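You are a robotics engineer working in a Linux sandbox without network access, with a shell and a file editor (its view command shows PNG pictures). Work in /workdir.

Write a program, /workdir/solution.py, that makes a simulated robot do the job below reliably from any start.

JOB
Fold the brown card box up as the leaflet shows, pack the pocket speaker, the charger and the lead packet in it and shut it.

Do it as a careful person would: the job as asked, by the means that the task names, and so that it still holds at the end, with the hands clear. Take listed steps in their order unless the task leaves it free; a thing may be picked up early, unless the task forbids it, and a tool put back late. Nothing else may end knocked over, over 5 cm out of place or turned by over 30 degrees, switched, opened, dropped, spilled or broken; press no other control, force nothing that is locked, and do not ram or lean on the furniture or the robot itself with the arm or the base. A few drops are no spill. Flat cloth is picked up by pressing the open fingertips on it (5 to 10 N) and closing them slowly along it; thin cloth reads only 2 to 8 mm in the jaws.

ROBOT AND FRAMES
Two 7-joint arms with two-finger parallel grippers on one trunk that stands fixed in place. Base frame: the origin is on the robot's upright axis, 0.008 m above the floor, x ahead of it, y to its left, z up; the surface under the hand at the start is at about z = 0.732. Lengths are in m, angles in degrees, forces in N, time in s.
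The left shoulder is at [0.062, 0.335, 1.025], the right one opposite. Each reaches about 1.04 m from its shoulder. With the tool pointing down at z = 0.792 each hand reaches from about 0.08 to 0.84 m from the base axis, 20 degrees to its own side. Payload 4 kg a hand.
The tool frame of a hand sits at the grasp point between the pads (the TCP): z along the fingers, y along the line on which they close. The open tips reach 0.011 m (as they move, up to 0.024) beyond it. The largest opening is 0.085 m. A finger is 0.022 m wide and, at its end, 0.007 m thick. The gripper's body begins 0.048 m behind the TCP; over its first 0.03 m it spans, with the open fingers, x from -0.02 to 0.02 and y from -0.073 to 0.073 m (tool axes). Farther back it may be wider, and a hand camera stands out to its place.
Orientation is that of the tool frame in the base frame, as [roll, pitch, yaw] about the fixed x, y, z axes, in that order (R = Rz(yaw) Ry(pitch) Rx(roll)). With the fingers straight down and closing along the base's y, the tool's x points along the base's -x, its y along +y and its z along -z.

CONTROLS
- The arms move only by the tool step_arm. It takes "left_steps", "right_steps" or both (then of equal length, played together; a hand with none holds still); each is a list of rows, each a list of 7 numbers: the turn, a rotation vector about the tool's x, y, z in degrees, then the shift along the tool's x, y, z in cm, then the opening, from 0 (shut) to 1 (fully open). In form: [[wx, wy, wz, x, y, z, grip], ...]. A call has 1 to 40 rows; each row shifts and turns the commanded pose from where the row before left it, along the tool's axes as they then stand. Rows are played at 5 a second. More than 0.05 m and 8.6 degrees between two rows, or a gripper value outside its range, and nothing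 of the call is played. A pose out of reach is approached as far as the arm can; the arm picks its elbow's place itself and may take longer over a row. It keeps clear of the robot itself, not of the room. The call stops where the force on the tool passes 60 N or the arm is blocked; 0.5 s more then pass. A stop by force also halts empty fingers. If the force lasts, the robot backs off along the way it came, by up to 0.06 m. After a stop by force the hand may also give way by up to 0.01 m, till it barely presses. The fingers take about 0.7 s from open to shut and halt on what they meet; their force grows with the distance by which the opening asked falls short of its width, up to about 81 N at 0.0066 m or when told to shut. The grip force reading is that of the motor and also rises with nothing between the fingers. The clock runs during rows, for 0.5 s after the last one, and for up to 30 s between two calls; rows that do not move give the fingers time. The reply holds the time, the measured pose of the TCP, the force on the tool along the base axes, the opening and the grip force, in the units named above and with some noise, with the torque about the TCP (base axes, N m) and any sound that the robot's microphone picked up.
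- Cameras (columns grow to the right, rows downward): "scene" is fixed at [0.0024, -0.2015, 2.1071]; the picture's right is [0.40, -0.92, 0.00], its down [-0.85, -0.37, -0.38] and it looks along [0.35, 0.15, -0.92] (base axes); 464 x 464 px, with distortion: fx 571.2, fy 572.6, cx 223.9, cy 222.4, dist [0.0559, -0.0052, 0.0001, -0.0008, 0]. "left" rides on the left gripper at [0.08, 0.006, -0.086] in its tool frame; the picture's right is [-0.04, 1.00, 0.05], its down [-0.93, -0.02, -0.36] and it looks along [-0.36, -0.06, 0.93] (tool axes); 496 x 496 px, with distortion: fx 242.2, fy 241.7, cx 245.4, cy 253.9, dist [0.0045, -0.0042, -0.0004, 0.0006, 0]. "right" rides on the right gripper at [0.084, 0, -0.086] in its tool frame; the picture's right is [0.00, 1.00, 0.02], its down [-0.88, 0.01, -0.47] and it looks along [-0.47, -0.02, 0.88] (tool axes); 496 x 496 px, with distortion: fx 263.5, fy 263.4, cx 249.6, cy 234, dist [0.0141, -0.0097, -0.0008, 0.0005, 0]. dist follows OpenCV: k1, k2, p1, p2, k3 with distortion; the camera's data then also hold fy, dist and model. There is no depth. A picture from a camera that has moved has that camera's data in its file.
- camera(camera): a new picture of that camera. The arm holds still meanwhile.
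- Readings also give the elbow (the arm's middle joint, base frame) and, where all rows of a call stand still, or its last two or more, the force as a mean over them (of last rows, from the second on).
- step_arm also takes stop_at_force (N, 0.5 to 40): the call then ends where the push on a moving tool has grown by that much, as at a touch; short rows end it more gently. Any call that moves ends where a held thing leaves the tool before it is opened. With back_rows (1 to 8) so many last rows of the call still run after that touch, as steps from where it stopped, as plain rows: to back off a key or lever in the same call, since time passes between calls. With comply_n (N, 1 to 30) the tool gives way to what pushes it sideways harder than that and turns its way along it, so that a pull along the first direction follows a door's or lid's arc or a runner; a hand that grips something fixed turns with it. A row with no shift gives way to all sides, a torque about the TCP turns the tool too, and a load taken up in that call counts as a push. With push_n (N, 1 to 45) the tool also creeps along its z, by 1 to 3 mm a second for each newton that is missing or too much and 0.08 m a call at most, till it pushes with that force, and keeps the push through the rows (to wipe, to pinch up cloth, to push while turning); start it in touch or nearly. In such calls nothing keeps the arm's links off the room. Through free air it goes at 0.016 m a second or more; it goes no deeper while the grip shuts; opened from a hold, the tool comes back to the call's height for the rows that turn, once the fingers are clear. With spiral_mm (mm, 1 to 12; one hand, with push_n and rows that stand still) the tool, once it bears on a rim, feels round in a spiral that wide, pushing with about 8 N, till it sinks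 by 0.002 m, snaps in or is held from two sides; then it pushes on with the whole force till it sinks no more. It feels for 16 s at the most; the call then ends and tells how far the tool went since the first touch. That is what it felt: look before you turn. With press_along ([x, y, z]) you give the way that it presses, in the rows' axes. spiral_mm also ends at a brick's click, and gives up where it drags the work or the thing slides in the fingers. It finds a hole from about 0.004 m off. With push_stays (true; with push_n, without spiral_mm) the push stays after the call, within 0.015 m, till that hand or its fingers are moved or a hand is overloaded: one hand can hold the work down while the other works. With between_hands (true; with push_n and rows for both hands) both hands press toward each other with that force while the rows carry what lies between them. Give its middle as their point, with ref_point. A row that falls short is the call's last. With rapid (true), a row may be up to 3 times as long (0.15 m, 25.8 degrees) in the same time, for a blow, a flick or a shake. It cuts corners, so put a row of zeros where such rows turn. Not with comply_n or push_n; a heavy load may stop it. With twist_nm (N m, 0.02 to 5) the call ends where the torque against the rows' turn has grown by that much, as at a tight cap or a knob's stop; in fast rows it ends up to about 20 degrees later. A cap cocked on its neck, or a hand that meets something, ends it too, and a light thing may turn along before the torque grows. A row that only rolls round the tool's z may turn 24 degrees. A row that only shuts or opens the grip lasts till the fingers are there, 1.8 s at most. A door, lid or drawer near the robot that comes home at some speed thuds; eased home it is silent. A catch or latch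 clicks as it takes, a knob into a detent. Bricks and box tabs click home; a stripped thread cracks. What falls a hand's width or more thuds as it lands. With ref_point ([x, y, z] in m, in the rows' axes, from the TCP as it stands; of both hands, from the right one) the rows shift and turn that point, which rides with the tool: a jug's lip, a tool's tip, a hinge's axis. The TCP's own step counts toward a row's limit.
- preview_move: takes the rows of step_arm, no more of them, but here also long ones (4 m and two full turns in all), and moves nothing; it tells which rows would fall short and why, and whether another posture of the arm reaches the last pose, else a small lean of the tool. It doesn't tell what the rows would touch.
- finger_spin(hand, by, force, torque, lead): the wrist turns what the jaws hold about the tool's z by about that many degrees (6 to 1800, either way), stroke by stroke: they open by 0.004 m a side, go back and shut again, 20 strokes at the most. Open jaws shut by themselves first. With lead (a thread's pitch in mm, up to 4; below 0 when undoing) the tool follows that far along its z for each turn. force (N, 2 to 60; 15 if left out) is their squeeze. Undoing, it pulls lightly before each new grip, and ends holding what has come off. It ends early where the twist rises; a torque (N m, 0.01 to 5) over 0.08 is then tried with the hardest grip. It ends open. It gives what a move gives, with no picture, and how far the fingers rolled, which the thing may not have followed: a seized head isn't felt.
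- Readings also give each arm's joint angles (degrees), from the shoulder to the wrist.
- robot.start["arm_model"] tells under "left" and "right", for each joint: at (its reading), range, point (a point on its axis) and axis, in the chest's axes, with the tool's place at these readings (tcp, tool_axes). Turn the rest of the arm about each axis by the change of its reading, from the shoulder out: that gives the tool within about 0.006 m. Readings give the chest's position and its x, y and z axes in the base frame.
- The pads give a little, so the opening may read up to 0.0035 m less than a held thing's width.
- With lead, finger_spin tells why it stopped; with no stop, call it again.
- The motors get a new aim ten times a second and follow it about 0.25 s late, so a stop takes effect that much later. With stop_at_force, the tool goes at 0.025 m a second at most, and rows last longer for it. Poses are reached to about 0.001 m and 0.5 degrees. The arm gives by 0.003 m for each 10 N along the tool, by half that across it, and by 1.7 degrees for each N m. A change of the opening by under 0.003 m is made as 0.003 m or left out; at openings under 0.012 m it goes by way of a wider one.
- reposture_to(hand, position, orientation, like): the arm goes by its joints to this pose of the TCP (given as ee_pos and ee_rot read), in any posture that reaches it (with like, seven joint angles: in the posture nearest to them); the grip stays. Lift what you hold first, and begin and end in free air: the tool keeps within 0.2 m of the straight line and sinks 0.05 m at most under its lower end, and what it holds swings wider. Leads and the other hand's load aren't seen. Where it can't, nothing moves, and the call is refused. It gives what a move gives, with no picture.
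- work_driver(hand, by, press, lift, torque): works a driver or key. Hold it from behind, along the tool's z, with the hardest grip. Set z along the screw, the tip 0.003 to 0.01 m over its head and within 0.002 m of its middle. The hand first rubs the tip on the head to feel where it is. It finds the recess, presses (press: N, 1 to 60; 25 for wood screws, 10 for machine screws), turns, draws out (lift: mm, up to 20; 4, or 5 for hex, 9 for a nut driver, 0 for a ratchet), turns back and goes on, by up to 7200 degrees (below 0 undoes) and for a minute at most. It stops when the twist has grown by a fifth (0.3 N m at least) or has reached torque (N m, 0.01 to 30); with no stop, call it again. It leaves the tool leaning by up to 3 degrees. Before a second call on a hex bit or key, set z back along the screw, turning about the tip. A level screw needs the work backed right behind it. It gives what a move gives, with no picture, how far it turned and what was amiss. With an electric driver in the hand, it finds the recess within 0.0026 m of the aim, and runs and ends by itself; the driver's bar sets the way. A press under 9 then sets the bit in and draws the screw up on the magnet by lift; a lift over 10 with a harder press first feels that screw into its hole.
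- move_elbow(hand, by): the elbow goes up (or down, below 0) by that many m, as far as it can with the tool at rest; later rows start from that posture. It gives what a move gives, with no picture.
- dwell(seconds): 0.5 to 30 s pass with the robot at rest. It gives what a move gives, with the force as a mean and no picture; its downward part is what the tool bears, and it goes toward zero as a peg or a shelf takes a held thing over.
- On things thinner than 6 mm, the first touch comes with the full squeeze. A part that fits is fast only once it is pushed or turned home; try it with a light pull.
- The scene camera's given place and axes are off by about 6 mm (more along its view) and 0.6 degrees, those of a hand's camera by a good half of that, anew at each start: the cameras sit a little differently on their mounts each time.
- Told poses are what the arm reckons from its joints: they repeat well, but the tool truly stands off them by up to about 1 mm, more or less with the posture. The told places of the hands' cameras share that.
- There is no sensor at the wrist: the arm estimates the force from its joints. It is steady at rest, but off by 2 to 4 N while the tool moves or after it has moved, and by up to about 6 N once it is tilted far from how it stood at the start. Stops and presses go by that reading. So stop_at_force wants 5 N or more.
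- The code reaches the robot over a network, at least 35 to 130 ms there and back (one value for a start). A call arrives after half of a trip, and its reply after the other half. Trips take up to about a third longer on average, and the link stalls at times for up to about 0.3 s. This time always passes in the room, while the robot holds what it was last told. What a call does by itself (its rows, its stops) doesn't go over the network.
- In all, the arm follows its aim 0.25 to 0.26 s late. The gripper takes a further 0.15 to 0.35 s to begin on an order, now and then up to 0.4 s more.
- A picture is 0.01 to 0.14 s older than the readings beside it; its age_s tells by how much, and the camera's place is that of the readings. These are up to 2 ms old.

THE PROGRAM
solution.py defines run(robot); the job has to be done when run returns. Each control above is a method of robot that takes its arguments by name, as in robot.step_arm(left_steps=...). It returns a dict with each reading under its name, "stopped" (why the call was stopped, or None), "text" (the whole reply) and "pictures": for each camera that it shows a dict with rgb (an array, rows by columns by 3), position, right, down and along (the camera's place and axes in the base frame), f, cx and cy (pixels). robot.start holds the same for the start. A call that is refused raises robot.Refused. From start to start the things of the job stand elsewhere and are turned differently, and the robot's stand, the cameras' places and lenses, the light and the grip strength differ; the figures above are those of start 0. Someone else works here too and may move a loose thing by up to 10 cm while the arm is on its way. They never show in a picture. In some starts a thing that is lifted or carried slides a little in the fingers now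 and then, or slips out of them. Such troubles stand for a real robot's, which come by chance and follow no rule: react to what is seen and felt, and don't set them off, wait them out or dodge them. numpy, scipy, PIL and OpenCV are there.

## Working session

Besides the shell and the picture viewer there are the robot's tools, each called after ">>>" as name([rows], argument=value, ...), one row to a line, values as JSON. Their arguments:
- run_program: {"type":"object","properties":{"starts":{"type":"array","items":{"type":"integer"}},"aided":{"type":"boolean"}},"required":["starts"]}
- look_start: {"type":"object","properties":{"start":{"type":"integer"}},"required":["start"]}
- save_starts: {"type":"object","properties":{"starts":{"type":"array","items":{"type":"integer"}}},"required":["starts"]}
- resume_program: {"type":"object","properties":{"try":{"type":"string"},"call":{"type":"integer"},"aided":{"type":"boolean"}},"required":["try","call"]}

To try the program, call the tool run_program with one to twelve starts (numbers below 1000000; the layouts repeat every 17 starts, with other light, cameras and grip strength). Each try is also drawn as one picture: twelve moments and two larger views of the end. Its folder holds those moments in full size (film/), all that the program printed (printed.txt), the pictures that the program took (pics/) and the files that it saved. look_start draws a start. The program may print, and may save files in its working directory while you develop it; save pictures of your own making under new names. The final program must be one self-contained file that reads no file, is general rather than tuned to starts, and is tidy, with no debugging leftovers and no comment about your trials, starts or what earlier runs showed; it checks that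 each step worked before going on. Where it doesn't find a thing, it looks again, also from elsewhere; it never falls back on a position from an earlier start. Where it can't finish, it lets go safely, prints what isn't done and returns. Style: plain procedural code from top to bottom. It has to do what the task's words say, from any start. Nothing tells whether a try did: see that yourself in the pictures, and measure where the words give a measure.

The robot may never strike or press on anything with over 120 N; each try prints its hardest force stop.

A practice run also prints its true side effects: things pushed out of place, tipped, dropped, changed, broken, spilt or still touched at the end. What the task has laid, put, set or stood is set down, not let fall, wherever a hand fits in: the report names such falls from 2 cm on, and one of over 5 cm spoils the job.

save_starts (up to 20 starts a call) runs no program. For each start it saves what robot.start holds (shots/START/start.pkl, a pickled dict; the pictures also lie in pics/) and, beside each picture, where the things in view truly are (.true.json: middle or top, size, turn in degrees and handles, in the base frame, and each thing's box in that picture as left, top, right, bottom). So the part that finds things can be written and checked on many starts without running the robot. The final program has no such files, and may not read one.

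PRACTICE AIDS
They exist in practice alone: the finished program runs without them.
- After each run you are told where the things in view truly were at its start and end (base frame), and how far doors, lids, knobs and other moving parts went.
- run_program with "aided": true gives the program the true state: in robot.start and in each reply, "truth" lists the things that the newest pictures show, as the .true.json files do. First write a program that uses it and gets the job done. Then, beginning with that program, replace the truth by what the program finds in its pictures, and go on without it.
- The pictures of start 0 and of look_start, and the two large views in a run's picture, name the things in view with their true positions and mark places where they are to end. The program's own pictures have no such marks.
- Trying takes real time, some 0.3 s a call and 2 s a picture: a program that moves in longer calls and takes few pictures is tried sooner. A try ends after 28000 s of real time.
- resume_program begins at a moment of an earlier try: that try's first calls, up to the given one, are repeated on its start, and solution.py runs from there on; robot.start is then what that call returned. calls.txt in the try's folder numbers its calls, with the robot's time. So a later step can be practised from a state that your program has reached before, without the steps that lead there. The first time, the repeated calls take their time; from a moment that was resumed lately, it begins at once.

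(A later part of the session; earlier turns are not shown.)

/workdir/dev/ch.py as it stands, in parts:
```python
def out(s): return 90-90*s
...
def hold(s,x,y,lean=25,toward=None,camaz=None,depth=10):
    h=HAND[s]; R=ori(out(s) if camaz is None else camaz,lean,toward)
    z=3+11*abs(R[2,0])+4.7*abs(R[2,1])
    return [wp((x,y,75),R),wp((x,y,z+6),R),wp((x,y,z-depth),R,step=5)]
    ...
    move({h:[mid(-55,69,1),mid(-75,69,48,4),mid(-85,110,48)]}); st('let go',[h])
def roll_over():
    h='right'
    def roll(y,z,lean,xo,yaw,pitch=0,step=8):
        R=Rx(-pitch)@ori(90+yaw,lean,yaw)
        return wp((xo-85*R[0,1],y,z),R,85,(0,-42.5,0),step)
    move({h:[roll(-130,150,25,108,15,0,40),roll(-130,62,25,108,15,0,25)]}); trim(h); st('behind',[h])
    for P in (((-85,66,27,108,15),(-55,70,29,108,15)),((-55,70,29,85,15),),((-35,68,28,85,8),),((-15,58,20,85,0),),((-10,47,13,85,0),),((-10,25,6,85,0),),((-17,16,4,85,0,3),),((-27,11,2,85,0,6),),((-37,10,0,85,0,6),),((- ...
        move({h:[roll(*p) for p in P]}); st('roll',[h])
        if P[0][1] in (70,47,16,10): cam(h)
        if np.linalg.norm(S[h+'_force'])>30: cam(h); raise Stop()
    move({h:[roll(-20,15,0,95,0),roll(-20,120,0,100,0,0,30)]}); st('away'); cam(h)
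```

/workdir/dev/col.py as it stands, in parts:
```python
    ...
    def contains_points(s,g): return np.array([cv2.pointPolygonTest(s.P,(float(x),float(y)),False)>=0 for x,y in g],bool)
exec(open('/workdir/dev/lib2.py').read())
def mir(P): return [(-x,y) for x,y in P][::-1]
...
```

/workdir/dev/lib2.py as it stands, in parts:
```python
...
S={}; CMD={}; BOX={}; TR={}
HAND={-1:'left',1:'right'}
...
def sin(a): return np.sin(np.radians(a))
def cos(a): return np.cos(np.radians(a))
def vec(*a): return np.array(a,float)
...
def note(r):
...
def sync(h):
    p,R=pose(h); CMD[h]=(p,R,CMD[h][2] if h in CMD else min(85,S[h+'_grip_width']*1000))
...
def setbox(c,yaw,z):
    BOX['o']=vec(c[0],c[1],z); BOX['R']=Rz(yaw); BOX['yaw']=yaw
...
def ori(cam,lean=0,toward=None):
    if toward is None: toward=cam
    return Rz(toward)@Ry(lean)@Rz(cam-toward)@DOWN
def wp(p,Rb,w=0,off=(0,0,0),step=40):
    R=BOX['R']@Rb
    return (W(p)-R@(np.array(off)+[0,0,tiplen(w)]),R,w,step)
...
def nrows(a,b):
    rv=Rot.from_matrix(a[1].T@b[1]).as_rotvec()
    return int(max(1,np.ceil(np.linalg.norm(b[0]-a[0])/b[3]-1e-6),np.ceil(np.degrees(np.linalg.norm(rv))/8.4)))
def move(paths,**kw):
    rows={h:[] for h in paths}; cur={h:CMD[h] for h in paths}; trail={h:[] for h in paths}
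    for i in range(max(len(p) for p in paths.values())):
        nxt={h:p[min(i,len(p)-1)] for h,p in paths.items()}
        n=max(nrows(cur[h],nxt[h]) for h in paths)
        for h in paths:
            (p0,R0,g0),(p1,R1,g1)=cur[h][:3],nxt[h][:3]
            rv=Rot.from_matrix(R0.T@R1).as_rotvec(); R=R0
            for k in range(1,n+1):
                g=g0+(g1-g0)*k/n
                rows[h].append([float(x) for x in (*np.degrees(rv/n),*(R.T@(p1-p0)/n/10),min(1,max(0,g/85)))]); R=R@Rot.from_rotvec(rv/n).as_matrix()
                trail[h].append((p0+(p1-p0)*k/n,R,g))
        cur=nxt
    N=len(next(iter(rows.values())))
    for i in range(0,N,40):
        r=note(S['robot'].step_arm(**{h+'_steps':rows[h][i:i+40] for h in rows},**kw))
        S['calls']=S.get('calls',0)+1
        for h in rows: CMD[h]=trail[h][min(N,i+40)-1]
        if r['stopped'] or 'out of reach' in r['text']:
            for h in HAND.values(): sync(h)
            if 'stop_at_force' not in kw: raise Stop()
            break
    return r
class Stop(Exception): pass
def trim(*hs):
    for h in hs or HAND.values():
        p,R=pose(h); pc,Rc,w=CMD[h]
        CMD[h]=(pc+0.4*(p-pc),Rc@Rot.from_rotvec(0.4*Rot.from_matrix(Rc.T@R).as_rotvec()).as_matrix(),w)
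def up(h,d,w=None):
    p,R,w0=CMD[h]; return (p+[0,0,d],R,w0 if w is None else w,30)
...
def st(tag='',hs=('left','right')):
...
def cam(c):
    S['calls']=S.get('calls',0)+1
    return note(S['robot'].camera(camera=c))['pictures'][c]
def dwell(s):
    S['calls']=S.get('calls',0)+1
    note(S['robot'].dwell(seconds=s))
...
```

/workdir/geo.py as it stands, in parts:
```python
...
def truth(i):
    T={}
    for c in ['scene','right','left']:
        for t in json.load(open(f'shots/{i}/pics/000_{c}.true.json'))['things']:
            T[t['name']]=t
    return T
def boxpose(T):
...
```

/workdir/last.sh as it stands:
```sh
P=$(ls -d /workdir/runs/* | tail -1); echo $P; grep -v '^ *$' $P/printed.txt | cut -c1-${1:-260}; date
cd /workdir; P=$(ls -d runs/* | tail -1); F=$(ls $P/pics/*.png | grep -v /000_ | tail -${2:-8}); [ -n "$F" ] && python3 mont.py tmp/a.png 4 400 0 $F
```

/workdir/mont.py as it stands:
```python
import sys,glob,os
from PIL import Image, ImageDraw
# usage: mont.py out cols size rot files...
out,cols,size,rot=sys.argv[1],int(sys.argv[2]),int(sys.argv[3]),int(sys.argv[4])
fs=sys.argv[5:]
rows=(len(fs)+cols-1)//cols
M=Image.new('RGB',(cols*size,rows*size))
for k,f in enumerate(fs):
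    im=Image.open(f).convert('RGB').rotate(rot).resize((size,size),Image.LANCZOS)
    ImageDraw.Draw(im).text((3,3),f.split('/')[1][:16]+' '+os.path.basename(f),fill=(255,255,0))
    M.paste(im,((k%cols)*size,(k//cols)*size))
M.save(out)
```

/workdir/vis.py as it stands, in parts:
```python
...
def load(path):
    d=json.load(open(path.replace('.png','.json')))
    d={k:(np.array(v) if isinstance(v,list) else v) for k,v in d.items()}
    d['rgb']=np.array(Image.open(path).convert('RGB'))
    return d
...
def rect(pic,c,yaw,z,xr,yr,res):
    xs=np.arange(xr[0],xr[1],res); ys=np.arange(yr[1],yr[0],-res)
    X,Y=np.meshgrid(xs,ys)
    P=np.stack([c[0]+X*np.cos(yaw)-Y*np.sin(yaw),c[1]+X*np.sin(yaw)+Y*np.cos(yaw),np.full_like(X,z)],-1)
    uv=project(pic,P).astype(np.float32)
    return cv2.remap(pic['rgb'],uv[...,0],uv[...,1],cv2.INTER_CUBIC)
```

>>> resume_program(try="012_start1", call=58, aided=true)

```text
start 1: the program ran to its end; ended at 180 s after 30 calls; force stops 0; side effects: speaker box inner is still touched; speaker box left side is still touched; picture: runs/020_start1/film.png
truly, at the start (base frame, m): brown card box middle [0.501, -0.023, 0.75], turned -72.0 degrees; pocket speaker middle [0.687, 0.281, 0.759], turned -144.0 degrees; brown card box inside top [0.503, -0.022, 0.752], turned -72.0 degrees; charger middle [0.509, -0.279, 0.759], turned -149.0 degrees; lead packet middle [0.613, 0.22, 0.759], turned 75.0 degrees; brown card box right front ear middle [0.457, -0.152, 0.75], turned to -0.0 degrees (shut 90.0, open 0.0); brown card box right side middle [0.535, -0.127, 0.75], turned to 0.0 degrees (shut 90.0, open 0.0); brown card box right back ear middle [0.609, -0.102, 0.75], turned to 0.0 degrees (shut 90.0,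 open 0.0); brown card box front wall middle [0.426, -0.047, 0.75], turned to -0.0 degrees (shut 90.0, open 0.0); brown card box wall top middle [0.401, -0.055, 0.75], turned to -0.0 degrees (shut 90.0, open 0.0); brown card box inner wall middle [0.377, -0.063, 0.75], turned to -0.0 degrees (shut 90.0, open 0.0); brown card box back wall middle [0.576, 0.001, 0.75], turned to -0.0 degrees (shut 90.0, open 0.0); brown card box right lid wing middle [0.679, -0.068, 0.75], turned to 0.0 degrees (shut 90.0, open 0.0); leaflet middle [0.766, -0.371, 0.882], turned -87.0 degrees; brown card box lid middle [0.647, 0.024, 0.75], turned to -0.0 degrees (shut 90.0, open 0.0); brown card box left back ear middle [0.542, 0.105, 0.75], turned to 0.0 degrees (shut 90.0, open 0.0)
truly, at the end (base frame, m): brown card box middle [0.472, 0.01, 0.75], turned -88.0 degrees; pocket speaker middle [0.687, 0.281, 0.759], turned -144.0 degrees; brown card box inside top [0.474, 0.01, 0.752], turned -88.0 degrees; charger middle [0.509, -0.279, 0.759], turned -149.0 degrees; lead packet middle [0.613, 0.22, 0.759], turned 75.0 degrees; brown card box left side middle [0.47, 0.097, 0.773], turned to 90.2 degrees (shut 90.0, open 0.0); brown card box right front ear middle [0.42, -0.048, 0.772], turned to 89.6 degrees (shut 90.0, open 0.0); brown card box right side middle [0.474, -0.076, 0.773], turned to 91.4 degrees (shut 90.0, open 0.0); brown card box left back ear middle [0.523, 0.073, 0.773], turned to 90.5 degrees (shut 90.0, open 0.0); brown card box inner wall middle [0.432, 0.009, 0.776], turned to 53.5 degrees (shut 90.0, open 0.0); brown card box front wall middle [0.415, 0.009, 0.773], turned to 88.4 degrees (shut 90.0, open 0.0); brown card box wall top middle [0.418, 0.009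, 0.795], turned to 97.1 degrees (shut 90.0, open 0.0); brown card box right back ear middle [0.527, -0.049, 0.772], turned to 90.6 degrees (shut 90.0, open 0.0); brown card box left front ear middle [0.417, 0.067, 0.773], turned to 89.5 degrees (shut 90.0, open 0.0); brown card box back wall middle [0.551, 0.013, 0.75], turned to 0.0 degrees (shut 90.0, open 0.0); brown card box left lid wing middle [0.625, 0.113, 0.75], turned to 0.2 degrees (shut 90.0, open 0.0)
truly, parts that move: brown card box right front ear turns from 90 (shut) to 0 (open) degrees: -0 at the start, -0 to 90.9 on the way, 89.6 at the end; brown card box right side turns from 90 (shut) to 0 (open) degrees: 0 at the start, 0 to 92 on the way, 91.4 at the end; brown card box right back ear turns from 90 (shut) to 0 (open) degrees: 0 at the start, 0 to 90.8 on the way, 90.6 at the end; brown card box front wall turns from 90 (shut) to 0 (open) degrees: -0 at the start, -0 to 90.7 on the way, 88.4 at the end; brown card box wall top turns from 90 (shut) to 0 (open) degrees: -0 at the start, -0 to 98.9 on the way, 97.1 at the end; brown card box inner wall turns from 90 (shut) to 0 (open) degrees: -0 at the start, -7.5 to 58.6 on the way, 53.5 at the end; brown card box back wall turns from 90 (shut) to 0 (open) degrees: -0 at the start, -0.3 to 0.2 on the way, 0 at the end; brown card box right lid wing turns from 90 (shut) to 0 (open) degrees: 0 at the start, 0 to 0 on the way, 0 at the end
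```

```bash
cd /workdir; bash last.sh 260 7
```

```text
/workdir/runs/020_start1
  4  139.8 side grip  L[-86.0 12.6 20.3] e[-0.5 -0.7 -0.4] F[-1.1 -2.8 1.4] w2.9/72 | RS73 LS90 RFE90 LFE90 RBE91 LBE91 box[0.1 1.0 1.3] -87.0 t0
  6  147.1 lift       L[-87.5 16.8 21.2] e[1.0 -4.6 -1.4] F[-2.7 3.4 0.6] w3.2/72 R[0.0 -71.2 58.1] e[-0.0 3.4 -0.4] F[-1.1 -5.9 3.6] w85.1/1 | RS73 LS90 RFE90 LFE90 RBE91 LBE91 FW14 WT40 IW15 box[-0.6 7.0 2.3] -86.0 t0
  7  148.7 slide      R[-1.1 -68.4 26.6] e[1.1 2.8 -2.5] F[-2.6 -4.6 7.3] w85.1/0 | RS73 LS90 RFE90 LFE90 RBE91 LBE90 WT64 IW11 box[-0.7 6.0 2.3] -86.0 t0
  9  153.3 grip       R[-0.6 -100.8 25.4] e[0.6 -0.1 -1.4] F[-3.1 -2.1 3.8] w2.9/72 | RS73 LS90 RFE90 LFE90 RBE91 LBE90 FW5 WT72 IW13 box[0.1 2.0 1.3] -87.0 t0
 10  156.3 arc        R[-0.4 -53.9 68.8] e[0.5 1.9 0.4] F[-2.8 -4.8 -3.1] w2.9/72 | RS73 LS90 RFE90 LFE90 RBE91 LBE90 FW86 WT12 IW-8 box[1.2 3.9 3.3] -86.0 t0
 12  160.8 held       L[-85.6 14.4 21.5] e[-0.8 -2.6 -1.6] F[-0.6 -0.9 2.3] w3.2/72 R[-0.5 -53.5 68.9] e[0.6 1.5 0.3] F[-2.6 -4.4 -2.8] w2.9/72 | RS73 LS90 RFE90 LFE90 RBE91 LBE90 FW87 WT11 IW-8 box[1.2 3.9 3.3] -86.0 t0
 13  163.2 let go     R[-0.0 -85.5 109.6] e[-0.0 0.6 0.4] F[-0.0 -0.8 0.7] w48.0/0 | RS73 LS90 RFE90 LFE90 RBE91 LBE90 FW48 WT29 box[0.1 1.0 1.3] -87.0 t0
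 14  167.2 behind     R[70.7 -120.3 43.8] e[0.1 0.1 0.2] F[-0.4 -1.6 2.2] w85.1/0 | RS73 LS90 RFE90 LFE90 RBE91 LBE90 FW48 WT29 box[0.1 1.0 1.3] -87.0 t0
 15  169.8 roll       R[72.3 -45.9 49.4] e[-0.1 0.5 0.0] F[0.4 -2.2 3.6] w85.1/1 | RS73 LS90 RFE90 LFE90 RBE91 LBE90 FW81 WT42 IW3 box[0.1 2.0 1.3] -87.0 t0
 16  170.9 roll       R[50.7 -45.2 50.4] e[-1.3 -0.2 -0.6] F[6.1 -2.9 5.1] w86.1/2 | RS92 LS90 RFE90 LFE90 RBE91 LBE90 FW80 WT46 IW4 box[-1.9 1.1 1.3] -87.0 t0
 18  171.9 roll       R[48.8 -31.5 48.7] e[-0.8 1.7 -0.3] F[4.2 -5.0 2.5] w85.8/1 | RS92 LS91 RFE90 LFE90 RBE91 LBE90 FW90 WT49 IW4 box[-1.8 4.1 2.3] -86.0 t0
 19  172.9 roll       R[45.3 -17.1 44.1] e[-0.1 2.1 -0.3] F[2.7 -6.1 3.8] w85.8/1 | RS92 LS90 RFE90 LFE90 RBE91 LBE90 FW91 WT69 IW9 box[-1.7 5.1 1.3] -86.0 t0
 20  173.8 roll       R[43.9 -11.6 38.5] e[-0.2 1.5 -0.8] F[3.2 -3.9 3.9] w85.8/3 | RS92 LS90 RFE90 LFE90 RBE91 LBE90 FW91 WT80 IW10 box[-1.8 4.1 1.3] -86.0 t0
 22  175.1 roll       R[43.0 -10.0 28.6] e[-0.2 0.0 -7.4] F[4.0 -5.3 15.3] w86.4/8 | RS92 LS90 RFE91 LFE90 RBE91 LBE90 FW91 WT99 IW19 box[-1.8 4.1 1.3] -86.0 t0
 23  176.0 roll       R[42.9 -14.2 19.6] e[-0.3 -2.9 -5.9] F[3.2 0.9 10.5] w86.4/6 | RS92 LS90 RFE91 LFE90 RBE91 LBE90 FW91 WT99 IW36 box[-1.9 1.1 1.3] -87.0 t0
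 25  177.1 roll       R[42.8 -21.6 16.0] e[-0.3 -5.4 -5.9] F[2.4 6.4 10.2] w86.4/6 | RS92 LS91 RFE91 LFE90 RBE91 LBE90 FW91 WT99 IW45 box[-2.2 -2.9 1.3] -88.0 t0
 26  178.0 roll       R[42.7 -30.8 13.3] e[-0.3 -6.1 -2.9] F[1.6 7.9 4.6] w86.1/2 | RS92 LS91 RFE90 LFE90 RBE91 LBE90 FW90 WT99 IW57 box[-2.3 -5.9 1.3] -89.0 t0
 28  178.8 roll       R[42.8 -34.4 13.5] e[-0.4 -8.4 -3.1] F[1.7 10.9 4.9] w86.1/4 | RS92 LS91 RFE90 LFE90 RBE91 LBE90 FW90 WT98 IW58 box[-1.5 -8.9 1.3] -90.0 t0
   >> ['stopped in row 3 (right hand): the held thing left the tool; the commanded pose is now the measured one']
 30  180.3 STOP       L[-85.6 8.6 20.6] e[0.0 0.0 0.0] F[-2.1 -3.0 -0.1] w2.9/73 R[47.4 -26.5 15.9] e[0.0 0.0 0.0] F[0.5 1.6 4.1] w85.8/1 | RS91 LS90 RFE90 LFE90 RBE91 LBE90 FW88 WT97 IW54 box[0.7 -5.0 1.3] -88.0 t0
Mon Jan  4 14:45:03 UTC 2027
```

View /workdir/tmp/a.png

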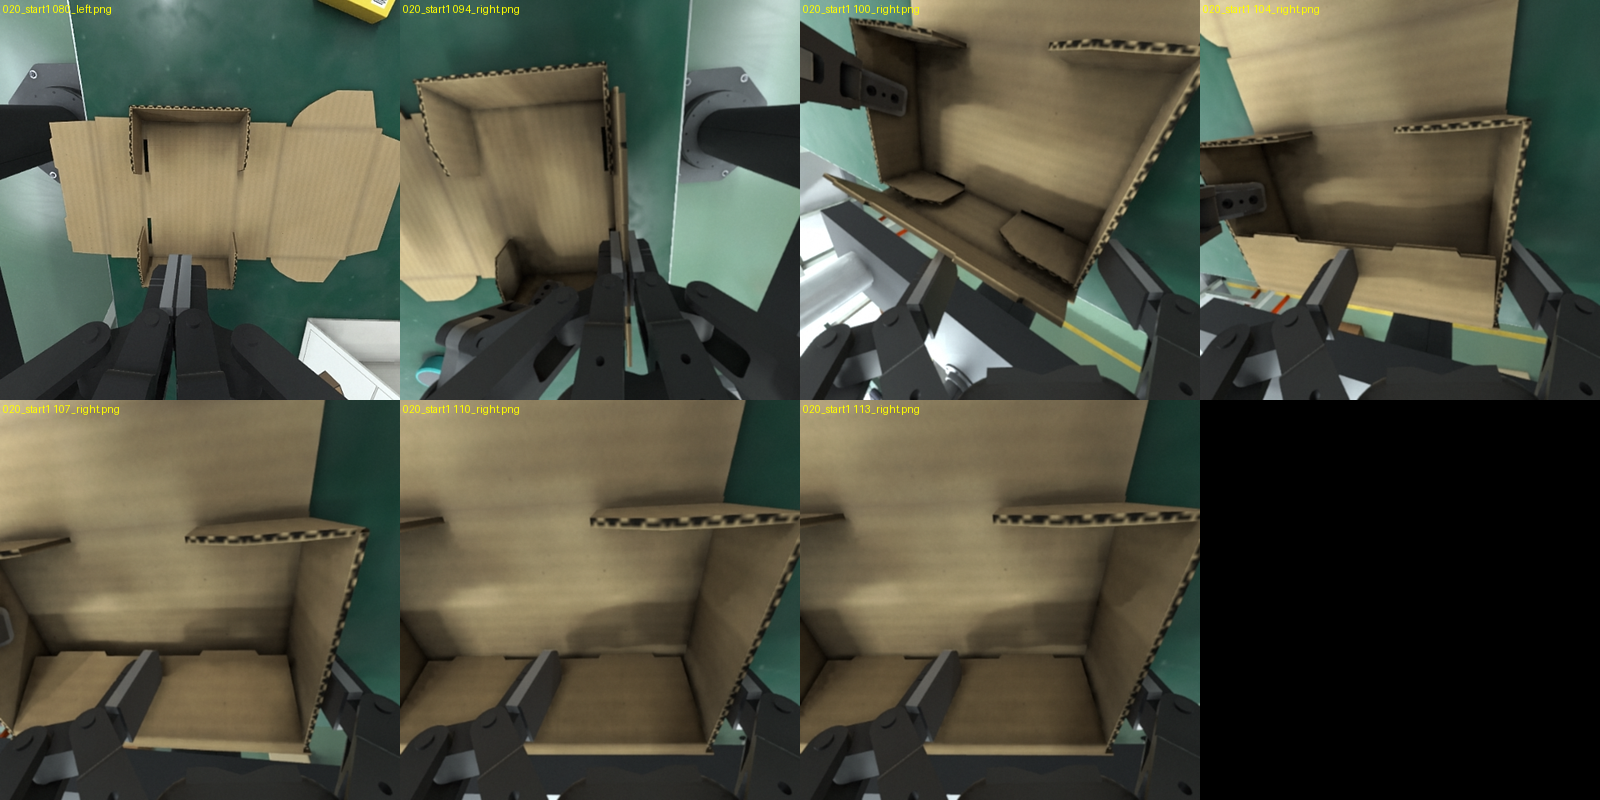

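```bash
cd /workdir; python3 - <<'E'
s=open('dev/lib2.py').read()
a=s.index('def move(paths'); b=s.index('class Stop')
s=s[:a]+'''def move(paths,**kw):
    import re
    cur={h:CMD[h] for h in paths}; trail={h:[] for h in paths}
    for i in range(max(len(p) for p in paths.values())):
        nxt={h:p[min(i,len(p)-1)] for h,p in paths.items()}
        n=max(nrows(cur[h],nxt[h]) for h in paths)
        for h in paths:
            (p0,R0,g0),(p1,R1,g1)=cur[h][:3],nxt[h][:3]
            rv=Rot.from_matrix(R0.T@R1).as_rotvec()
            trail[h]+=[(p0+(p1-p0)*k/n,R0@Rot.from_rotvec(rv*k/n).as_matrix(),g0+(g1-g0)*k/n,48) for k in range(1,n+1)]
        cur=nxt
    rows={h:[[float(x) for x in (*Rot.from_matrix(a[1].T@b[1]).as_rotvec(degrees=True),*(a[1].T@(b[0]-a[0])/10),min(1,max(0,b[2]/85)))] for a,b in zip([CMD[h]]+t,t[:40])] for h,t in trail.items()}
    r=note(S['robot'].step_arm(**{h+'_steps':rows[h] for h in rows},**kw))
    S['calls']=S.get('calls',0)+1
    done=len(rows[h])
    if r['stopped']:
        m=re.search(r'in row (\\d+)',r['text']); done=int(m.group(1)) if m else done
    for h in rows: CMD[h]=trail[h][done-1][:3]
    if r['stopped'] or 'out of reach' in r['text']:
        for k in HAND.values(): sync(k)
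        if 'left the tool' in r['text']: done=min(done,len(trail[h])-1)
        elif 'stop_at_force' in kw: return r
        else: raise Stop()
    if done<len(trail[h]): return move({h:t[done:] for h,t in trail.items()},**kw)
    return r
'''+s[b:]
open('dev/lib2.py','w').write(s)
E
sed -n 77,80p runs/020_start1/calls.txt
cat dev/lib2.py dev/ch.py > solution.py; cat >> solution.py <<'E'
def main():
    setbox((477,11),-87,748.7); h='right'
    def inner(x,y,z,yaw,lean,w=85,step=8): return wp((x,y,z),ori(90+yaw,lean,yaw),w,(0,-w/2,0),step)
    for P in (((22,-10,30,-10,9),),((28,-12,20,-35,6),),((28,-17,14,-60,4),(28,-25,12,-90,2))):
        move({h:[inner(*p) for p in P]}); st('swing',[h])
    cam(h)
    for y,z,w in ((-27,12,36),(-33,12,24),(-40,12,17),(-45,12,12),(-48,12,8),(-50,12,5)):
        move({h:[inner(28,y,z,-90,0,w,3)]}); dwell(0.5); st('pinch',[h])
    cam(h)
    move({h:[inner(28,-33,12,-90,0,40,5),inner(28,-33,110,-90,0,40,30)]}); st('away'); cam(h)
    move({'left':[up('left',0,36),up('left',120,36)]}); st('away'); cam('left')
E
```

```text
77 172.9 s step_arm
78 173.8 s step_arm
79 173.9 s camera
80 175.1 s step_arm
```

>>> resume_program(try="020_start1", call=78, aided=true)

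```text
start 1: the program ran to its end; ended at 197 s after 21 calls; force stops 0; side effects: none; picture: runs/021_start1/film.png
truly, at the start (base frame, m): brown card box middle [0.501, -0.023, 0.75], turned -72.0 degrees; pocket speaker middle [0.687, 0.281, 0.759], turned -144.0 degrees; brown card box inside top [0.503, -0.022, 0.752], turned -72.0 degrees; charger middle [0.509, -0.279, 0.759], turned -149.0 degrees; lead packet middle [0.613, 0.22, 0.759], turned 75.0 degrees; brown card box right front ear middle [0.457, -0.152, 0.75], turned to -0.0 degrees (shut 90.0, open 0.0); brown card box right side middle [0.535, -0.127, 0.75], turned to 0.0 degrees (shut 90.0, open 0.0); brown card box right back ear middle [0.609, -0.102, 0.75], turned to 0.0 degrees (shut 90.0, open 0.0); brown card box front wall middle [0.426, -0.047, 0.75], turned to -0.0 degrees (shut 90.0, open 0.0); brown card box wall top middle [0.401, -0.055, 0.75], turned to -0.0 degrees (shut 90.0, open 0.0); brown card box inner wall middle [0.377, -0.063, 0.75], turned to -0.0 degrees (shut 90.0, open 0.0); brown card box back wall middle [0.576, 0.001, 0.75], turned to -0.0 degrees (shut 90.0, open 0.0); brown card box right lid wing middle [0.679, -0.068, 0.75], turned to 0.0 degrees (shut 90.0, open 0.0); leaflet middle [0.766, -0.371, 0.882], turned -87.0 degrees; brown card box lid middle [0.647, 0.024, 0.75], turned to -0.0 degrees (shut 90.0, open 0.0); brown card box left back ear middle [0.542, 0.105, 0.75], turned to 0.0 degrees (shut 90.0, open 0.0)
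truly, at the end (base frame, m): brown card box middle [0.477, 0.012, 0.75], turned -87.0 degrees; pocket speaker middle [0.687, 0.281, 0.759], turned -144.0 degrees; brown card box inside top [0.479, 0.012, 0.752], turned -87.0 degrees; charger middle [0.509, -0.279, 0.759], turned -149.0 degrees; lead packet middle [0.613, 0.22, 0.759], turned 75.0 degrees; brown card box wall top middle [0.424, 0.009, 0.796], turned to 80.9 degrees (shut 90.0, open 0.0); brown card box inner wall middle [0.428, 0.009, 0.774], turned to 98.1 degrees (shut 90.0, open 0.0); brown card box front wall middle [0.421, 0.009, 0.773], turned to 89.4 degrees (shut 90.0, open 0.0); brown card box right front ear middle [0.427, -0.049, 0.774], turned to 89.6 degrees (shut 90.0, open 0.0); brown card box right side middle [0.481, -0.075, 0.773], turned to 88.7 degrees (shut 90.0, open 0.0); brown card box left front ear middle [0.421, 0.067, 0.773], turned to 89.6 degrees (shut 90.0, open 0.0); brown card box left side middle [0.473, 0.098, 0.773], turned to 90.7 degrees (shut 90.0, open 0.0); brown card box left back ear middle [0.527, 0.075, 0.773], turned to 90.5 degrees (shut 90.0, open 0.0); brown card box right back ear middle [0.533, -0.048, 0.773], turned to 90.6 degrees (shut 90.0, open 0.0); brown card box back wall middle [0.556, 0.015, 0.75], turned to -0.0 degrees (shut 90.0, open 0.0); brown card box left lid wing middle [0.628, 0.117, 0.75], turned to 0.3 degrees (shut 90.0, open 0.0)
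truly, parts that move: brown card box right front ear turns from 90 (shut) to 0 (open) degrees: -0 at the start, -0 to 90.7 on the way, 89.6 at the end; brown card box right side turns from 90 (shut) to 0 (open) degrees: 0 at the start, 0 to 92 on the way, 88.7 at the end; brown card box right back ear turns from 90 (shut) to 0 (open) degrees: 0 at the start, 0 to 90.8 on the way, 90.6 at the end; brown card box front wall turns from 90 (shut) to 0 (open) degrees: -0 at the start, -0 to 90.6 on the way, 89.4 at the end; brown card box wall top turns from 90 (shut) to 0 (open) degrees: -0 at the start, -0 to 98.6 on the way, 80.9 at the end; brown card box inner wall turns from 90 (shut) to 0 (open) degrees: -0 at the start, -7.5 to 103.9 on the way, 98.1 at the end; brown card box back wall turns from 90 (shut) to 0 (open) degrees: -0 at the start, -0.3 to 0.1 on the way, -0 at the end; brown card box right lid wing turns from 90 (shut) to 0 (open) degrees: 0 at the start, 0 to 0 on the way, 0 at the end
```

```bash
cd /workdir; bash last.sh 260 4
```

```text
/workdir/runs/021_start1
  1  175.3 swing      R[57.9 -15.4 27.2] e[5.3 -1.8 -3.5] F[-6.1 -1.6 9.1] w85.8/0 | RS91 LS90 RFE91 LFE91 RBE91 LBE90 FW91 WT98 IW15 box[2.2 2.9 1.3] -86.0 t0
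  2  176.5 swing      R[58.6 -33.5 19.5] e[4.0 -2.6 -3.6] F[-4.5 1.3 5.7] w85.8/0 | RS91 LS90 RFE91 LFE90 RBE91 LBE90 FW91 WT98 IW28 box[2.1 1.9 1.3] -87.0 t0
  3  178.5 swing      R[26.6 -64.8 13.2] e[1.4 -2.6 -2.3] F[1.0 1.4 7.1] w85.8/1 | RS91 LS90 RFE90 LFE90 RBE91 LBE90 FW91 WT99 IW40 box[-1.0 0.1 1.3] -87.0 t0
  6  182.0 pinch      R[27.4 -42.6 12.0] e[0.6 -2.2 -0.0] F[-1.4 1.9 5.2] w35.8/1 | RS91 LS90 RFE90 LFE90 RBE91 LBE90 FW90 WT98 IW45 box[-0.1 -1.0 1.3] -88.0 t0
  8  184.3 pinch      R[27.8 -42.2 12.5] e[0.4 -2.6 -0.3] F[-0.5 -0.7 2.7] w26.9/0 | RS88 LS90 RFE90 LFE90 RBE91 LBE90 FW88 WT81 IW73 box[-0.9 2.0 1.3] -87.0 t0
 10  186.3 pinch      R[27.9 -46.3 12.4] e[0.2 -2.2 -0.4] F[-1.0 -1.0 3.5] w18.2/6 | RS88 LS90 RFE90 LFE90 RBE91 LBE90 FW89 WT80 IW86 box[0.1 2.0 1.3] -87.0 t0
 12  188.9 pinch      R[28.3 -50.0 10.7] e[-0.1 -1.1 1.3] F[0.5 -2.8 1.3] w12.2/1 | RS89 LS90 RFE90 LFE90 RBE91 LBE90 FW89 WT80 IW99 box[0.1 2.0 1.3] -87.0 t0
   >> ['heard: click, click']
 14  190.7 pinch      R[28.2 -50.7 11.2] e[0.0 -1.4 0.8] F[2.1 -3.4 0.0] w9.6/8 | RS89 LS90 RFE90 LFE90 RBE91 LBE90 FW90 WT81 IW100 box[-0.9 2.0 2.3] -87.0 t0
 16  193.2 pinch      R[28.3 -51.1 10.8] e[-0.2 -1.5 1.1] F[1.4 -3.0 -0.3] w9.3/34 | RS89 LS90 RFE90 LFE90 RBE91 LBE90 FW90 WT81 IW100 box[0.1 2.0 1.3] -87.0 t0
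 18  194.9 away       L[-85.9 12.1 20.3] e[-2.4 2.4 0.1] F[-1.7 -1.9 2.7] w2.9/72 R[27.4 -51.4 109.4] e[0.7 -1.5 0.6] F[-2.0 -2.0 0.6] w40.0/0 | RS89 LS91 RFE90 LFE90 RBE91 LBE90 FW89 WT81 IW98 box[0.0 0.0 2.3] -87.0 t1
 20  197.2 away       L[-87.1 12.3 141.5] e[-1.2 2.6 0.0] F[-1.0 -1.8 -0.8] w35.8/0 R[27.3 -51.5 109.4] e[0.8 -1.5 0.6] F[-1.9 -1.8 0.9] w40.3/0 | RS89 LS91 RFE90 LFE90 RBE91 LBE90 FW89 WT81 IW98 box[-1.0 0.1 1.3] -87.0 t0
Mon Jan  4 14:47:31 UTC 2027
```

View /workdir/tmp/a.png

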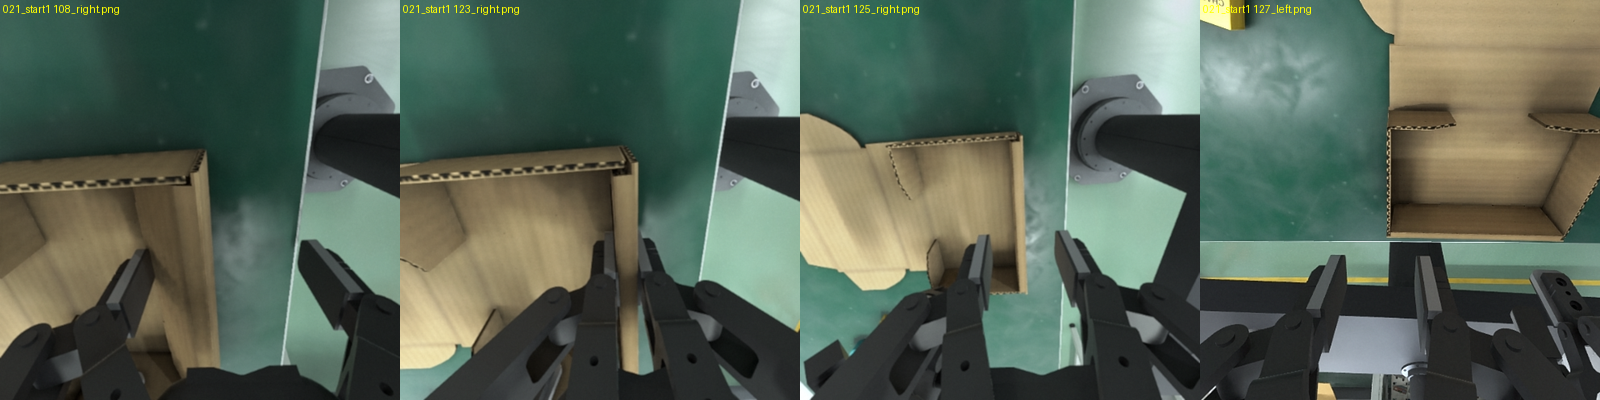

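```bash
cd /workdir
python3 - <<'E'
s=open('dev/ch.py').read()
a=s.index('def roll_over')
s=s[:a]+'''def roll_over():
    h='right'
    def roll(y,z,lean,xo,yaw,step=8):
        R=ori(90+yaw,lean,yaw)
        return wp((xo-85*R[0,1],y,z),R,85,(0,-42.5,0),step)
    def inner(x,y,z,yaw,lean,w=85,step=8): return wp((x,y,z),ori(90+yaw,lean,yaw),w,(0,-w/2,0),step)
    move({h:[roll(-130,150,25,108,15,40),roll(-130,62,25,108,15,25)]}); trim(h); st('behind',[h])
    move({h:[roll(*p) for p in ((-85,66,27,108,15),(-55,70,29,108,15),(-55,70,29,85,15),(-35,68,28,85,8),(-15,58,20,85,0),(-10,47,13,85,0))]}); st('roll',[h])
    move({h:[inner(*p) for p in ((22,-10,30,-10,9),(28,-12,20,-35,6),(28,-17,14,-60,4),(28,-25,12,-90,2))]}); st('swing',[h])
    move({h:[inner(28,y,12,-90,0,w,3) for y,w in ((-27,36),(-33,24),(-40,17),(-45,12),(-49,6))]}); dwell(1); st('pinch',[h])
    move({h:[inner(28,-33,12,-90,0,40,5),inner(28,-33,110,-90,0,40,30)]}); st('away')
def flat(h,c,az,L,amax,secs=7):
    O=(-11,0,0); R=ori(az); u=vec(cos(az),sin(az),0); c=vec(*c,0); Z=vec(0,0,1)
    P=lambda r,z,R=R,step=40: wp(c+r*u+z*Z,R,0,O,step)
    move({h:[P(L+8,90),P(L+8,8)]}); trim(h)
    def arc(a,r,d=0,step=4): return P(r*cos(a)+d*sin(a),1.5+r*sin(a)-d*cos(a),ori(az,max(0,min((a-60)/2,25,172-a))),step)
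    def lift(a,N=9,T=2.5):
        f=vec(-N*cos(a)-T*sin(a),-N*sin(a)+T*cos(a))/[1.15,2.6]
        return P(L*cos(a)+1.5*sin(a)+f[0],1.5+L*sin(a)-1.5*cos(a)+f[1],step=4)
    move({h:[P(L+5,0,step=5),lift(0,11,0)]}); st('in',[h]); cam(h)
    move({h:[lift(a,11,min(4,a/3)) for a in range(5,51,5)]}); st('lift',[h])
    dwell(1)
    move({h:[lift(50,0,0),P(L+4,26,step=8)]}); st('rel',[h])
    move({h:[P(L+4,2,step=12),arc(3,L-5),arc(10,L-8)]+[arc(a,L-8,1.5,8) for a in [*range(20,amax,12),amax]]}); st('over',[h])
    dwell(secs); st('held',[h]); cam(h)
    move({h:[arc(a,L-6,1.5,12) for a in (150,120,100,80,60)]+[P(L-5,90)]}); st('done',[h])
'''
open('dev/ch.py','w').write(s)
E
cat dev/lib2.py dev/ch.py > solution.py; cat >> solution.py <<'E'
def main():
    setbox((477,12),-87,748.7)
    move({'right':[wp((100,100,150),ori(45))],'left':[wp((-80,100,150),ori(135))]})
    move({'right':[wp((0,260,150),ori(90))]})
    move({'left':hold(-1,-25,140,35,210)})
    flat('right',(10,204.7),90,36,178)
    move({'left':[up('left',70)],'right':[wp((130,166,120),ori(0))]}); trim()
    for s in (1,-1):
        move({HAND[-s]:hold(-s,0,150),HAND[s]:[wp((s*140,166,100),ori(out(s)))]})
        flat(HAND[s],(s*81.9,166),out(s),36,166)
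        move({HAND[-s]:[up(HAND[-s],70)]}); trim()
    move({'left':[wp((-20,100,170),ori(180))],'right':[wp((200,0,250),ori(0))]})
    cam('left'); cam('scene'); st()
E
```

```text
(no output)
```

>>> resume_program(try="021_start1", call=99, aided=true)

```text
start 1: the program ran to its end; ended at 203 s after 2 calls; force stops 0; side effects: none; picture: runs/022_start1/film.png
truly, at the start (base frame, m): brown card box middle [0.501, -0.023, 0.75], turned -72.0 degrees; pocket speaker middle [0.687, 0.281, 0.759], turned -144.0 degrees; brown card box inside top [0.503, -0.022, 0.752], turned -72.0 degrees; charger middle [0.509, -0.279, 0.759], turned -149.0 degrees; lead packet middle [0.613, 0.22, 0.759], turned 75.0 degrees; brown card box right front ear middle [0.457, -0.152, 0.75], turned to -0.0 degrees (shut 90.0, open 0.0); brown card box right side middle [0.535, -0.127, 0.75], turned to 0.0 degrees (shut 90.0, open 0.0); brown card box right back ear middle [0.609, -0.102, 0.75], turned to 0.0 degrees (shut 90.0, open 0.0); brown card box front wall middle [0.426, -0.047, 0.75], turned to -0.0 degrees (shut 90.0, open 0.0); brown card box wall top middle [0.401, -0.055, 0.75], turned to -0.0 degrees (shut 90.0, open 0.0); brown card box inner wall middle [0.377, -0.063, 0.75], turned to -0.0 degrees (shut 90.0, open 0.0); brown card box back wall middle [0.576, 0.001, 0.75], turned to -0.0 degrees (shut 90.0, open 0.0); brown card box right lid wing middle [0.679, -0.068, 0.75], turned to 0.0 degrees (shut 90.0, open 0.0); leaflet middle [0.766, -0.371, 0.882], turned -87.0 degrees; brown card box lid middle [0.647, 0.024, 0.75], turned to -0.0 degrees (shut 90.0, open 0.0); brown card box left back ear middle [0.542, 0.105, 0.75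], turned to 0.0 degrees (shut 90.0, open 0.0)
truly, at the end (base frame, m): brown card box middle [0.477, 0.012, 0.75], turned -87.0 degrees; pocket speaker middle [0.687, 0.281, 0.759], turned -144.0 degrees; brown card box inside top [0.479, 0.012, 0.752], turned -87.0 degrees; charger middle [0.509, -0.279, 0.759], turned -149.0 degrees; lead packet middle [0.613, 0.22, 0.759], turned 75.0 degrees; brown card box left back ear middle [0.527, 0.075, 0.773], turned to 90.5 degrees (shut 90.0, open 0.0); brown card box lid flap middle [0.7, 0.022, 0.75], turned to -0.0 degrees (shut 90.0, open 0.0); brown card box left side middle [0.473, 0.098, 0.773], turned to 90.7 degrees (shut 90.0, open 0.0); brown card box left lid wing middle [0.628, 0.117, 0.75], turned to 0.3 degrees (shut 90.0, open 0.0); brown card box lid middle [0.63, 0.019, 0.75], turned to 0.0 degrees (shut 90.0, open 0.0); brown card box back wall middle [0.556, 0.015, 0.75], turned to -0.0 degrees (shut 90.0, open 0.0); brown card box right lid wing middle [0.637, -0.079, 0.75], turned to 0.0 degrees (shut 90.0, open 0.0); brown card box right back ear middle [0.533, -0.048, 0.773], turned to 90.6 degrees (shut 90.0, open 0.0); brown card box wall top middle [0.424, 0.009, 0.796], turned to 80.9 degrees (shut 90.0, open 0.0); brown card box left front ear middle [0.421, 0.067, 0.773], turned to 89.6 degrees (shut 90.0, open 0.0); brown card box inner wall middle [0.428, 0.009, 0.774], turned to 98.1 degrees (shut 90.0, open 0.0)
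truly, parts that move: brown card box right front ear turns from 90 (shut) to 0 (open) degrees: -0 at the start, -0 to 90.7 on the way, 89.6 at the end; brown card box right side turns from 90 (shut) to 0 (open) degrees: 0 at the start, 0 to 91.7 on the way, 88.7 at the end; brown card box right back ear turns from 90 (shut) to 0 (open) degrees: 0 at the start, 0 to 90.6 on the way, 90.6 at the end; brown card box front wall turns from 90 (shut) to 0 (open) degrees: -0 at the start, -0 to 90.6 on the way, 89.4 at the end; brown card box wall top turns from 90 (shut) to 0 (open) degrees: -0 at the start, -0 to 98.6 on the way, 80.9 at the end; brown card box inner wall turns from 90 (shut) to 0 (open) degrees: -0 at the start, -0 to 103.9 on the way, 98.1 at the end; brown card box back wall turns from 90 (shut) to 0 (open) degrees: -0 at the start, -0 to 0.1 on the way, -0 at the end; brown card box right lid wing turns from 90 (shut) to 0 (open) degrees: 0 at the start, 0 to 0 on the way, 0 at the end
```

```bash
cd /workdir; bash last.sh 260 8
```

```text
/workdir/runs/022_start1
   >> ['right hand out of reach, approached as far as the arm can: row 5 (row 5: joint 4 at its end (1 is at the shoulder); short by 0.027 m and 6.0 degrees)']
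  2  202.9 STOP       L[-80.0 100.3 149.8] e[0.0 0.0 0.0] F[-0.3 -3.2 0.7] w0.0/57 R[29.5 209.7 150.2] e[0.0 0.0 0.0] F[1.7 -0.9 2.2] w0.0/62 | LS91 LFE90 RBE91 LBE90 FW89 WT81 IW98 box[0.0 0.0 1.3] -87.0 t0
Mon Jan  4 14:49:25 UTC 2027
```

View /workdir/tmp/a.png

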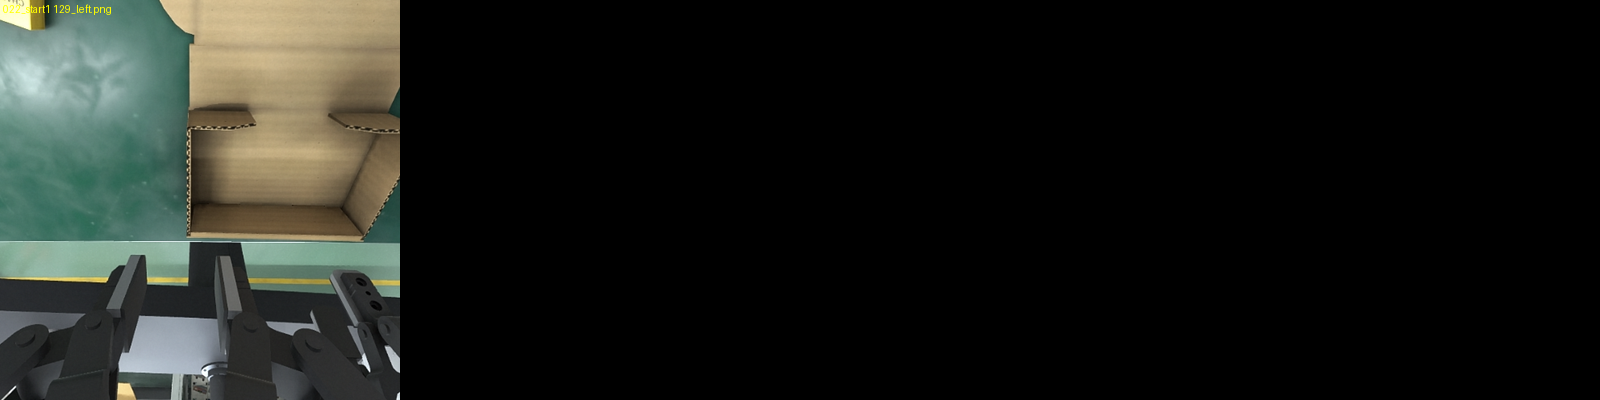

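```bash
cd /workdir; cat geo.py vis.py; python3 - <<'E'
import pickle,numpy as np
np.set_printoptions(suppress=True,precision=4)
d=pickle.load(open('shots/1/start.pkl','rb'))
print(d.keys())
import pprint; pprint.pprint(d['arm_model']['right'])
print({k:(v if k!='rgb' else v.shape) for k,v in d['pictures']['left'].items()})
E
```

```text
import json,pickle
import numpy as np
from collections import defaultdict
def truth(i):
    T={}
    for c in ['scene','right','left']:
        for t in json.load(open(f'shots/{i}/pics/000_{c}.true.json'))['things']:
            T[t['name']]=t
    return T
def boxpose(T):
    b=T['brown card box']; c=np.array(b['centre']); yaw=np.radians(b['yaw'])
    # refine yaw by centreline parts
    num=0;den=0
    R=np.array([[np.cos(yaw),-np.sin(yaw)],[np.sin(yaw),np.cos(yaw)]])
    P=[]
    for n in ['back wall','lid','lid flap','front wall','wall top','inner wall']:
        t=T.get('brown card box '+n)
        if t:
            for k in ('centre','pivot'): P.append(R.T@(np.array(t[k])-c)[:2])
    P.append(np.zeros(2));P=np.array(P)
    a,b0=np.polyfit(P[:,1],P[:,0],1)
    c=c.copy(); c[:2]+=R@np.array([b0,0])
    return c,yaw-np.arctan(a)
if __name__=='__main__':
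    D=defaultdict(list)
    for i in range(17):
        T=truth(i); c,yaw=boxpose(T)
        R=np.array([[np.cos(yaw),-np.sin(yaw),0],[np.sin(yaw),np.cos(yaw),0],[0,0,1]])
        for n,t in T.items():
            if n.startswith('brown card box '):
                for k in ('centre','pivot','top'):
                    if k in t: D[n,k].append(R.T@(np.array(t[k])-c))
                if 'handles' in t: D[n,'h'].append(R.T@(np.array(t['handles'][0])-c))
                if 'axis' in t: D[n,'ax'].append(R.T@np.array(t['axis'])/1000)
        print(i,np.degrees(yaw).round(1),[ (n,t['centre'],t['size'],t.get('yaw')) for n,t in T.items() if not n.startswith('brown') and n not in('charger','lead packet','pocket speaker')])
    for k in sorted(D): print(k,(np.mean(D[k],0)*1000).round(1),(np.std(D[k],0)*1000).round(1),len(D[k]))
import numpy as np, json, cv2
from PIL import Image
def load(path):
    d=json.load(open(path.replace('.png','.json')))
    d={k:(np.array(v) if isinstance(v,list) else v) for k,v in d.items()}
    d['rgb']=np.array(Image.open(path).convert('RGB'))
    return d
def project(pic,P):
    d=np.asarray(P,float)-pic['position']
    z=d@pic['along']; x=d@pic['right']/z; y=d@pic['down']/z
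    k1,k2,p1,p2,k3=pic['dist']; r2=x*x+y*y
    s=1+k1*r2+k2*r2**2+k3*r2**3
    xd=x*s+2*p1*x*y+p2*(r2+2*x*x); yd=y*s+p1*(r2+2*y*y)+2*p2*x*y
    return np.stack([pic['f']*xd+pic['cx'],pic['fy']*yd+pic['cy']],-1)
def rect(pic,c,yaw,z,xr,yr,res):
    xs=np.arange(xr[0],xr[1],res); ys=np.arange(yr[1],yr[0],-res)
    X,Y=np.meshgrid(xs,ys)
    P=np.stack([c[0]+X*np.cos(yaw)-Y*np.sin(yaw),c[1]+X*np.sin(yaw)+Y*np.cos(yaw),np.full_like(X,z)],-1)
    uv=project(pic,P).astype(np.float32)
    return cv2.remap(pic['rgb'],uv[...,0],uv[...,1],cv2.INTER_CUBIC)
dict_keys(['stopped', 'text', 'clock', 'left_ee_pos', 'left_ee_rot', 'left_force', 'left_wrist_torque', 'left_grip_width', 'left_grasp_force', 'left_joint angles', 'left_elbow', 'right_ee_pos', 'right_ee_rot', 'right_force', 'right_wrist_torque', 'right_grip_width', 'right_grasp_force', 'right_joint angles', 'right_elbow', 'chest position', 'chest axes', 'pictures', 'arm_model'])
{'at': [-14.1, 32.16, -48.81, 86.7, 24.81, 72.44, 142.06],
 'axis': [[0.0, 0.0, 1.0],
          [0.2436, 0.9699, 0.0],
          [-0.5162, 0.1296, -0.8466],
          [-0.4575, 0.7939, 0.4006],
          [-0.7526, -0.5856, 0.3011],
          [-0.614, 0.7893, 0.0005],
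          [-0.0002, -0.0008, 1.0]],
 'point': [[0.06, -0.33, -0.1284],
           [0.0587, -0.3352, 0.0],
           [0.1657, -0.3687, 0.1781],
           [0.2714, -0.3909, 0.3588],
           [0.4254, -0.2638, 0.2986],
           [0.505, -0.2016, 0.2667],
           [0.5049, -0.2013, 0.0992]],
 'range': [[-175.0, 175.0],
           [-126.0, 126.0],
           [-175.0, 175.0],
           [2.0, 145.0],
           [-175.0, 175.0],
           [-117.0, 117.0],
           [-175.0, 175.0]],
 'slides': [False, False, False, False, False, False, False],
 'tcp': [0.5049, -0.2012, -0.0428],
 'tool_axes': [[-1.0, 0.0011, -0.0002],
               [0.0011, 1.0, 0.0008],
               [0.0002, 0.0008, -1.0]]}
{'position': array([0.3927, 0.2824, 1.1437]), 'right': array([-0.0129,  0.9998, -0.0123]), 'down': array([0.9329, 0.0164, 0.3597]), 'along': array([ 0.3599, -0.0068, -0.933 ]), 'f': 298.0, 'cx': 240.4, 'cy': 248.2, 'fy': 298.5, 'dist': array([ 0.0381, -0.0216,  0.0015, -0.0024,  0.    ]), 'model': 'radial', 'age_s': 0.039, 'rgb': (496, 496, 3)}
```

```bash
cd /workdir
cat > tmp/t.py <<'E'
import sys; sys.path.insert(0,'.')
from geo import *; from vis import *
tiles=[]
OUT=np.array([(83,-153),(83,-108),(130,-108),(131,100),(85,104),(118,149),(118,183),(76,205),(65,241)],float); OUT=np.r_[OUT,(OUT*[-1,1])[::-1]]/1000
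res=0.004
for i in range(17):
    T=truth(i); c,yaw=boxpose(T); z=T['brown card box']['foot_top_z'][0]
    im=rect(load(f'shots/{i}/pics/000_scene.png'),(0,0),-np.pi/2,z,(-0.8,0.8),(0.1,1.15),res)
    px=lambda P:np.round(np.c_[(-P[:,1]+0.8)/res,(1.15-P[:,0])/res]).astype(np.int32)
    R=lambda a:np.array([[np.cos(a),-np.sin(a)],[np.sin(a),np.cos(a)]])
    im=np.clip(im*1.3,0,255).astype(np.uint8)
    cv2.polylines(im,[px(OUT@R(yaw).T+c[:2])],True,(255,255,0))
    for n,t in T.items():
        if n.startswith('brown') or 'size' not in t: continue
        s=np.array(t['size'][:2])/2; cv2.polylines(im,[px((np.array([(1,1),(1,-1),(-1,-1),(-1,1)])*s)@R(np.radians(t['yaw'])).T+t['centre'][:2])],True,(255,0,255))
    for x in (0.3,0.4,0.5,0.6,0.7): cv2.polylines(im,[px(np.array([(x,-0.03),(x,0.03)]))],False,(255,0,0))
    cv2.putText(im,str(i),(5,20),0,0.7,(255,255,0),2); tiles.append(im)
tiles.append(tiles[0]*0)
for k in range(2): Image.fromarray(np.vstack([np.hstack(tiles[k*9+j*3:k*9+j*3+3]) for j in range(3)])).resize((1600,1050)).save(f'tmp/lay{k}.png')
E
python3 tmp/t.py
```

```text
(no output)
```

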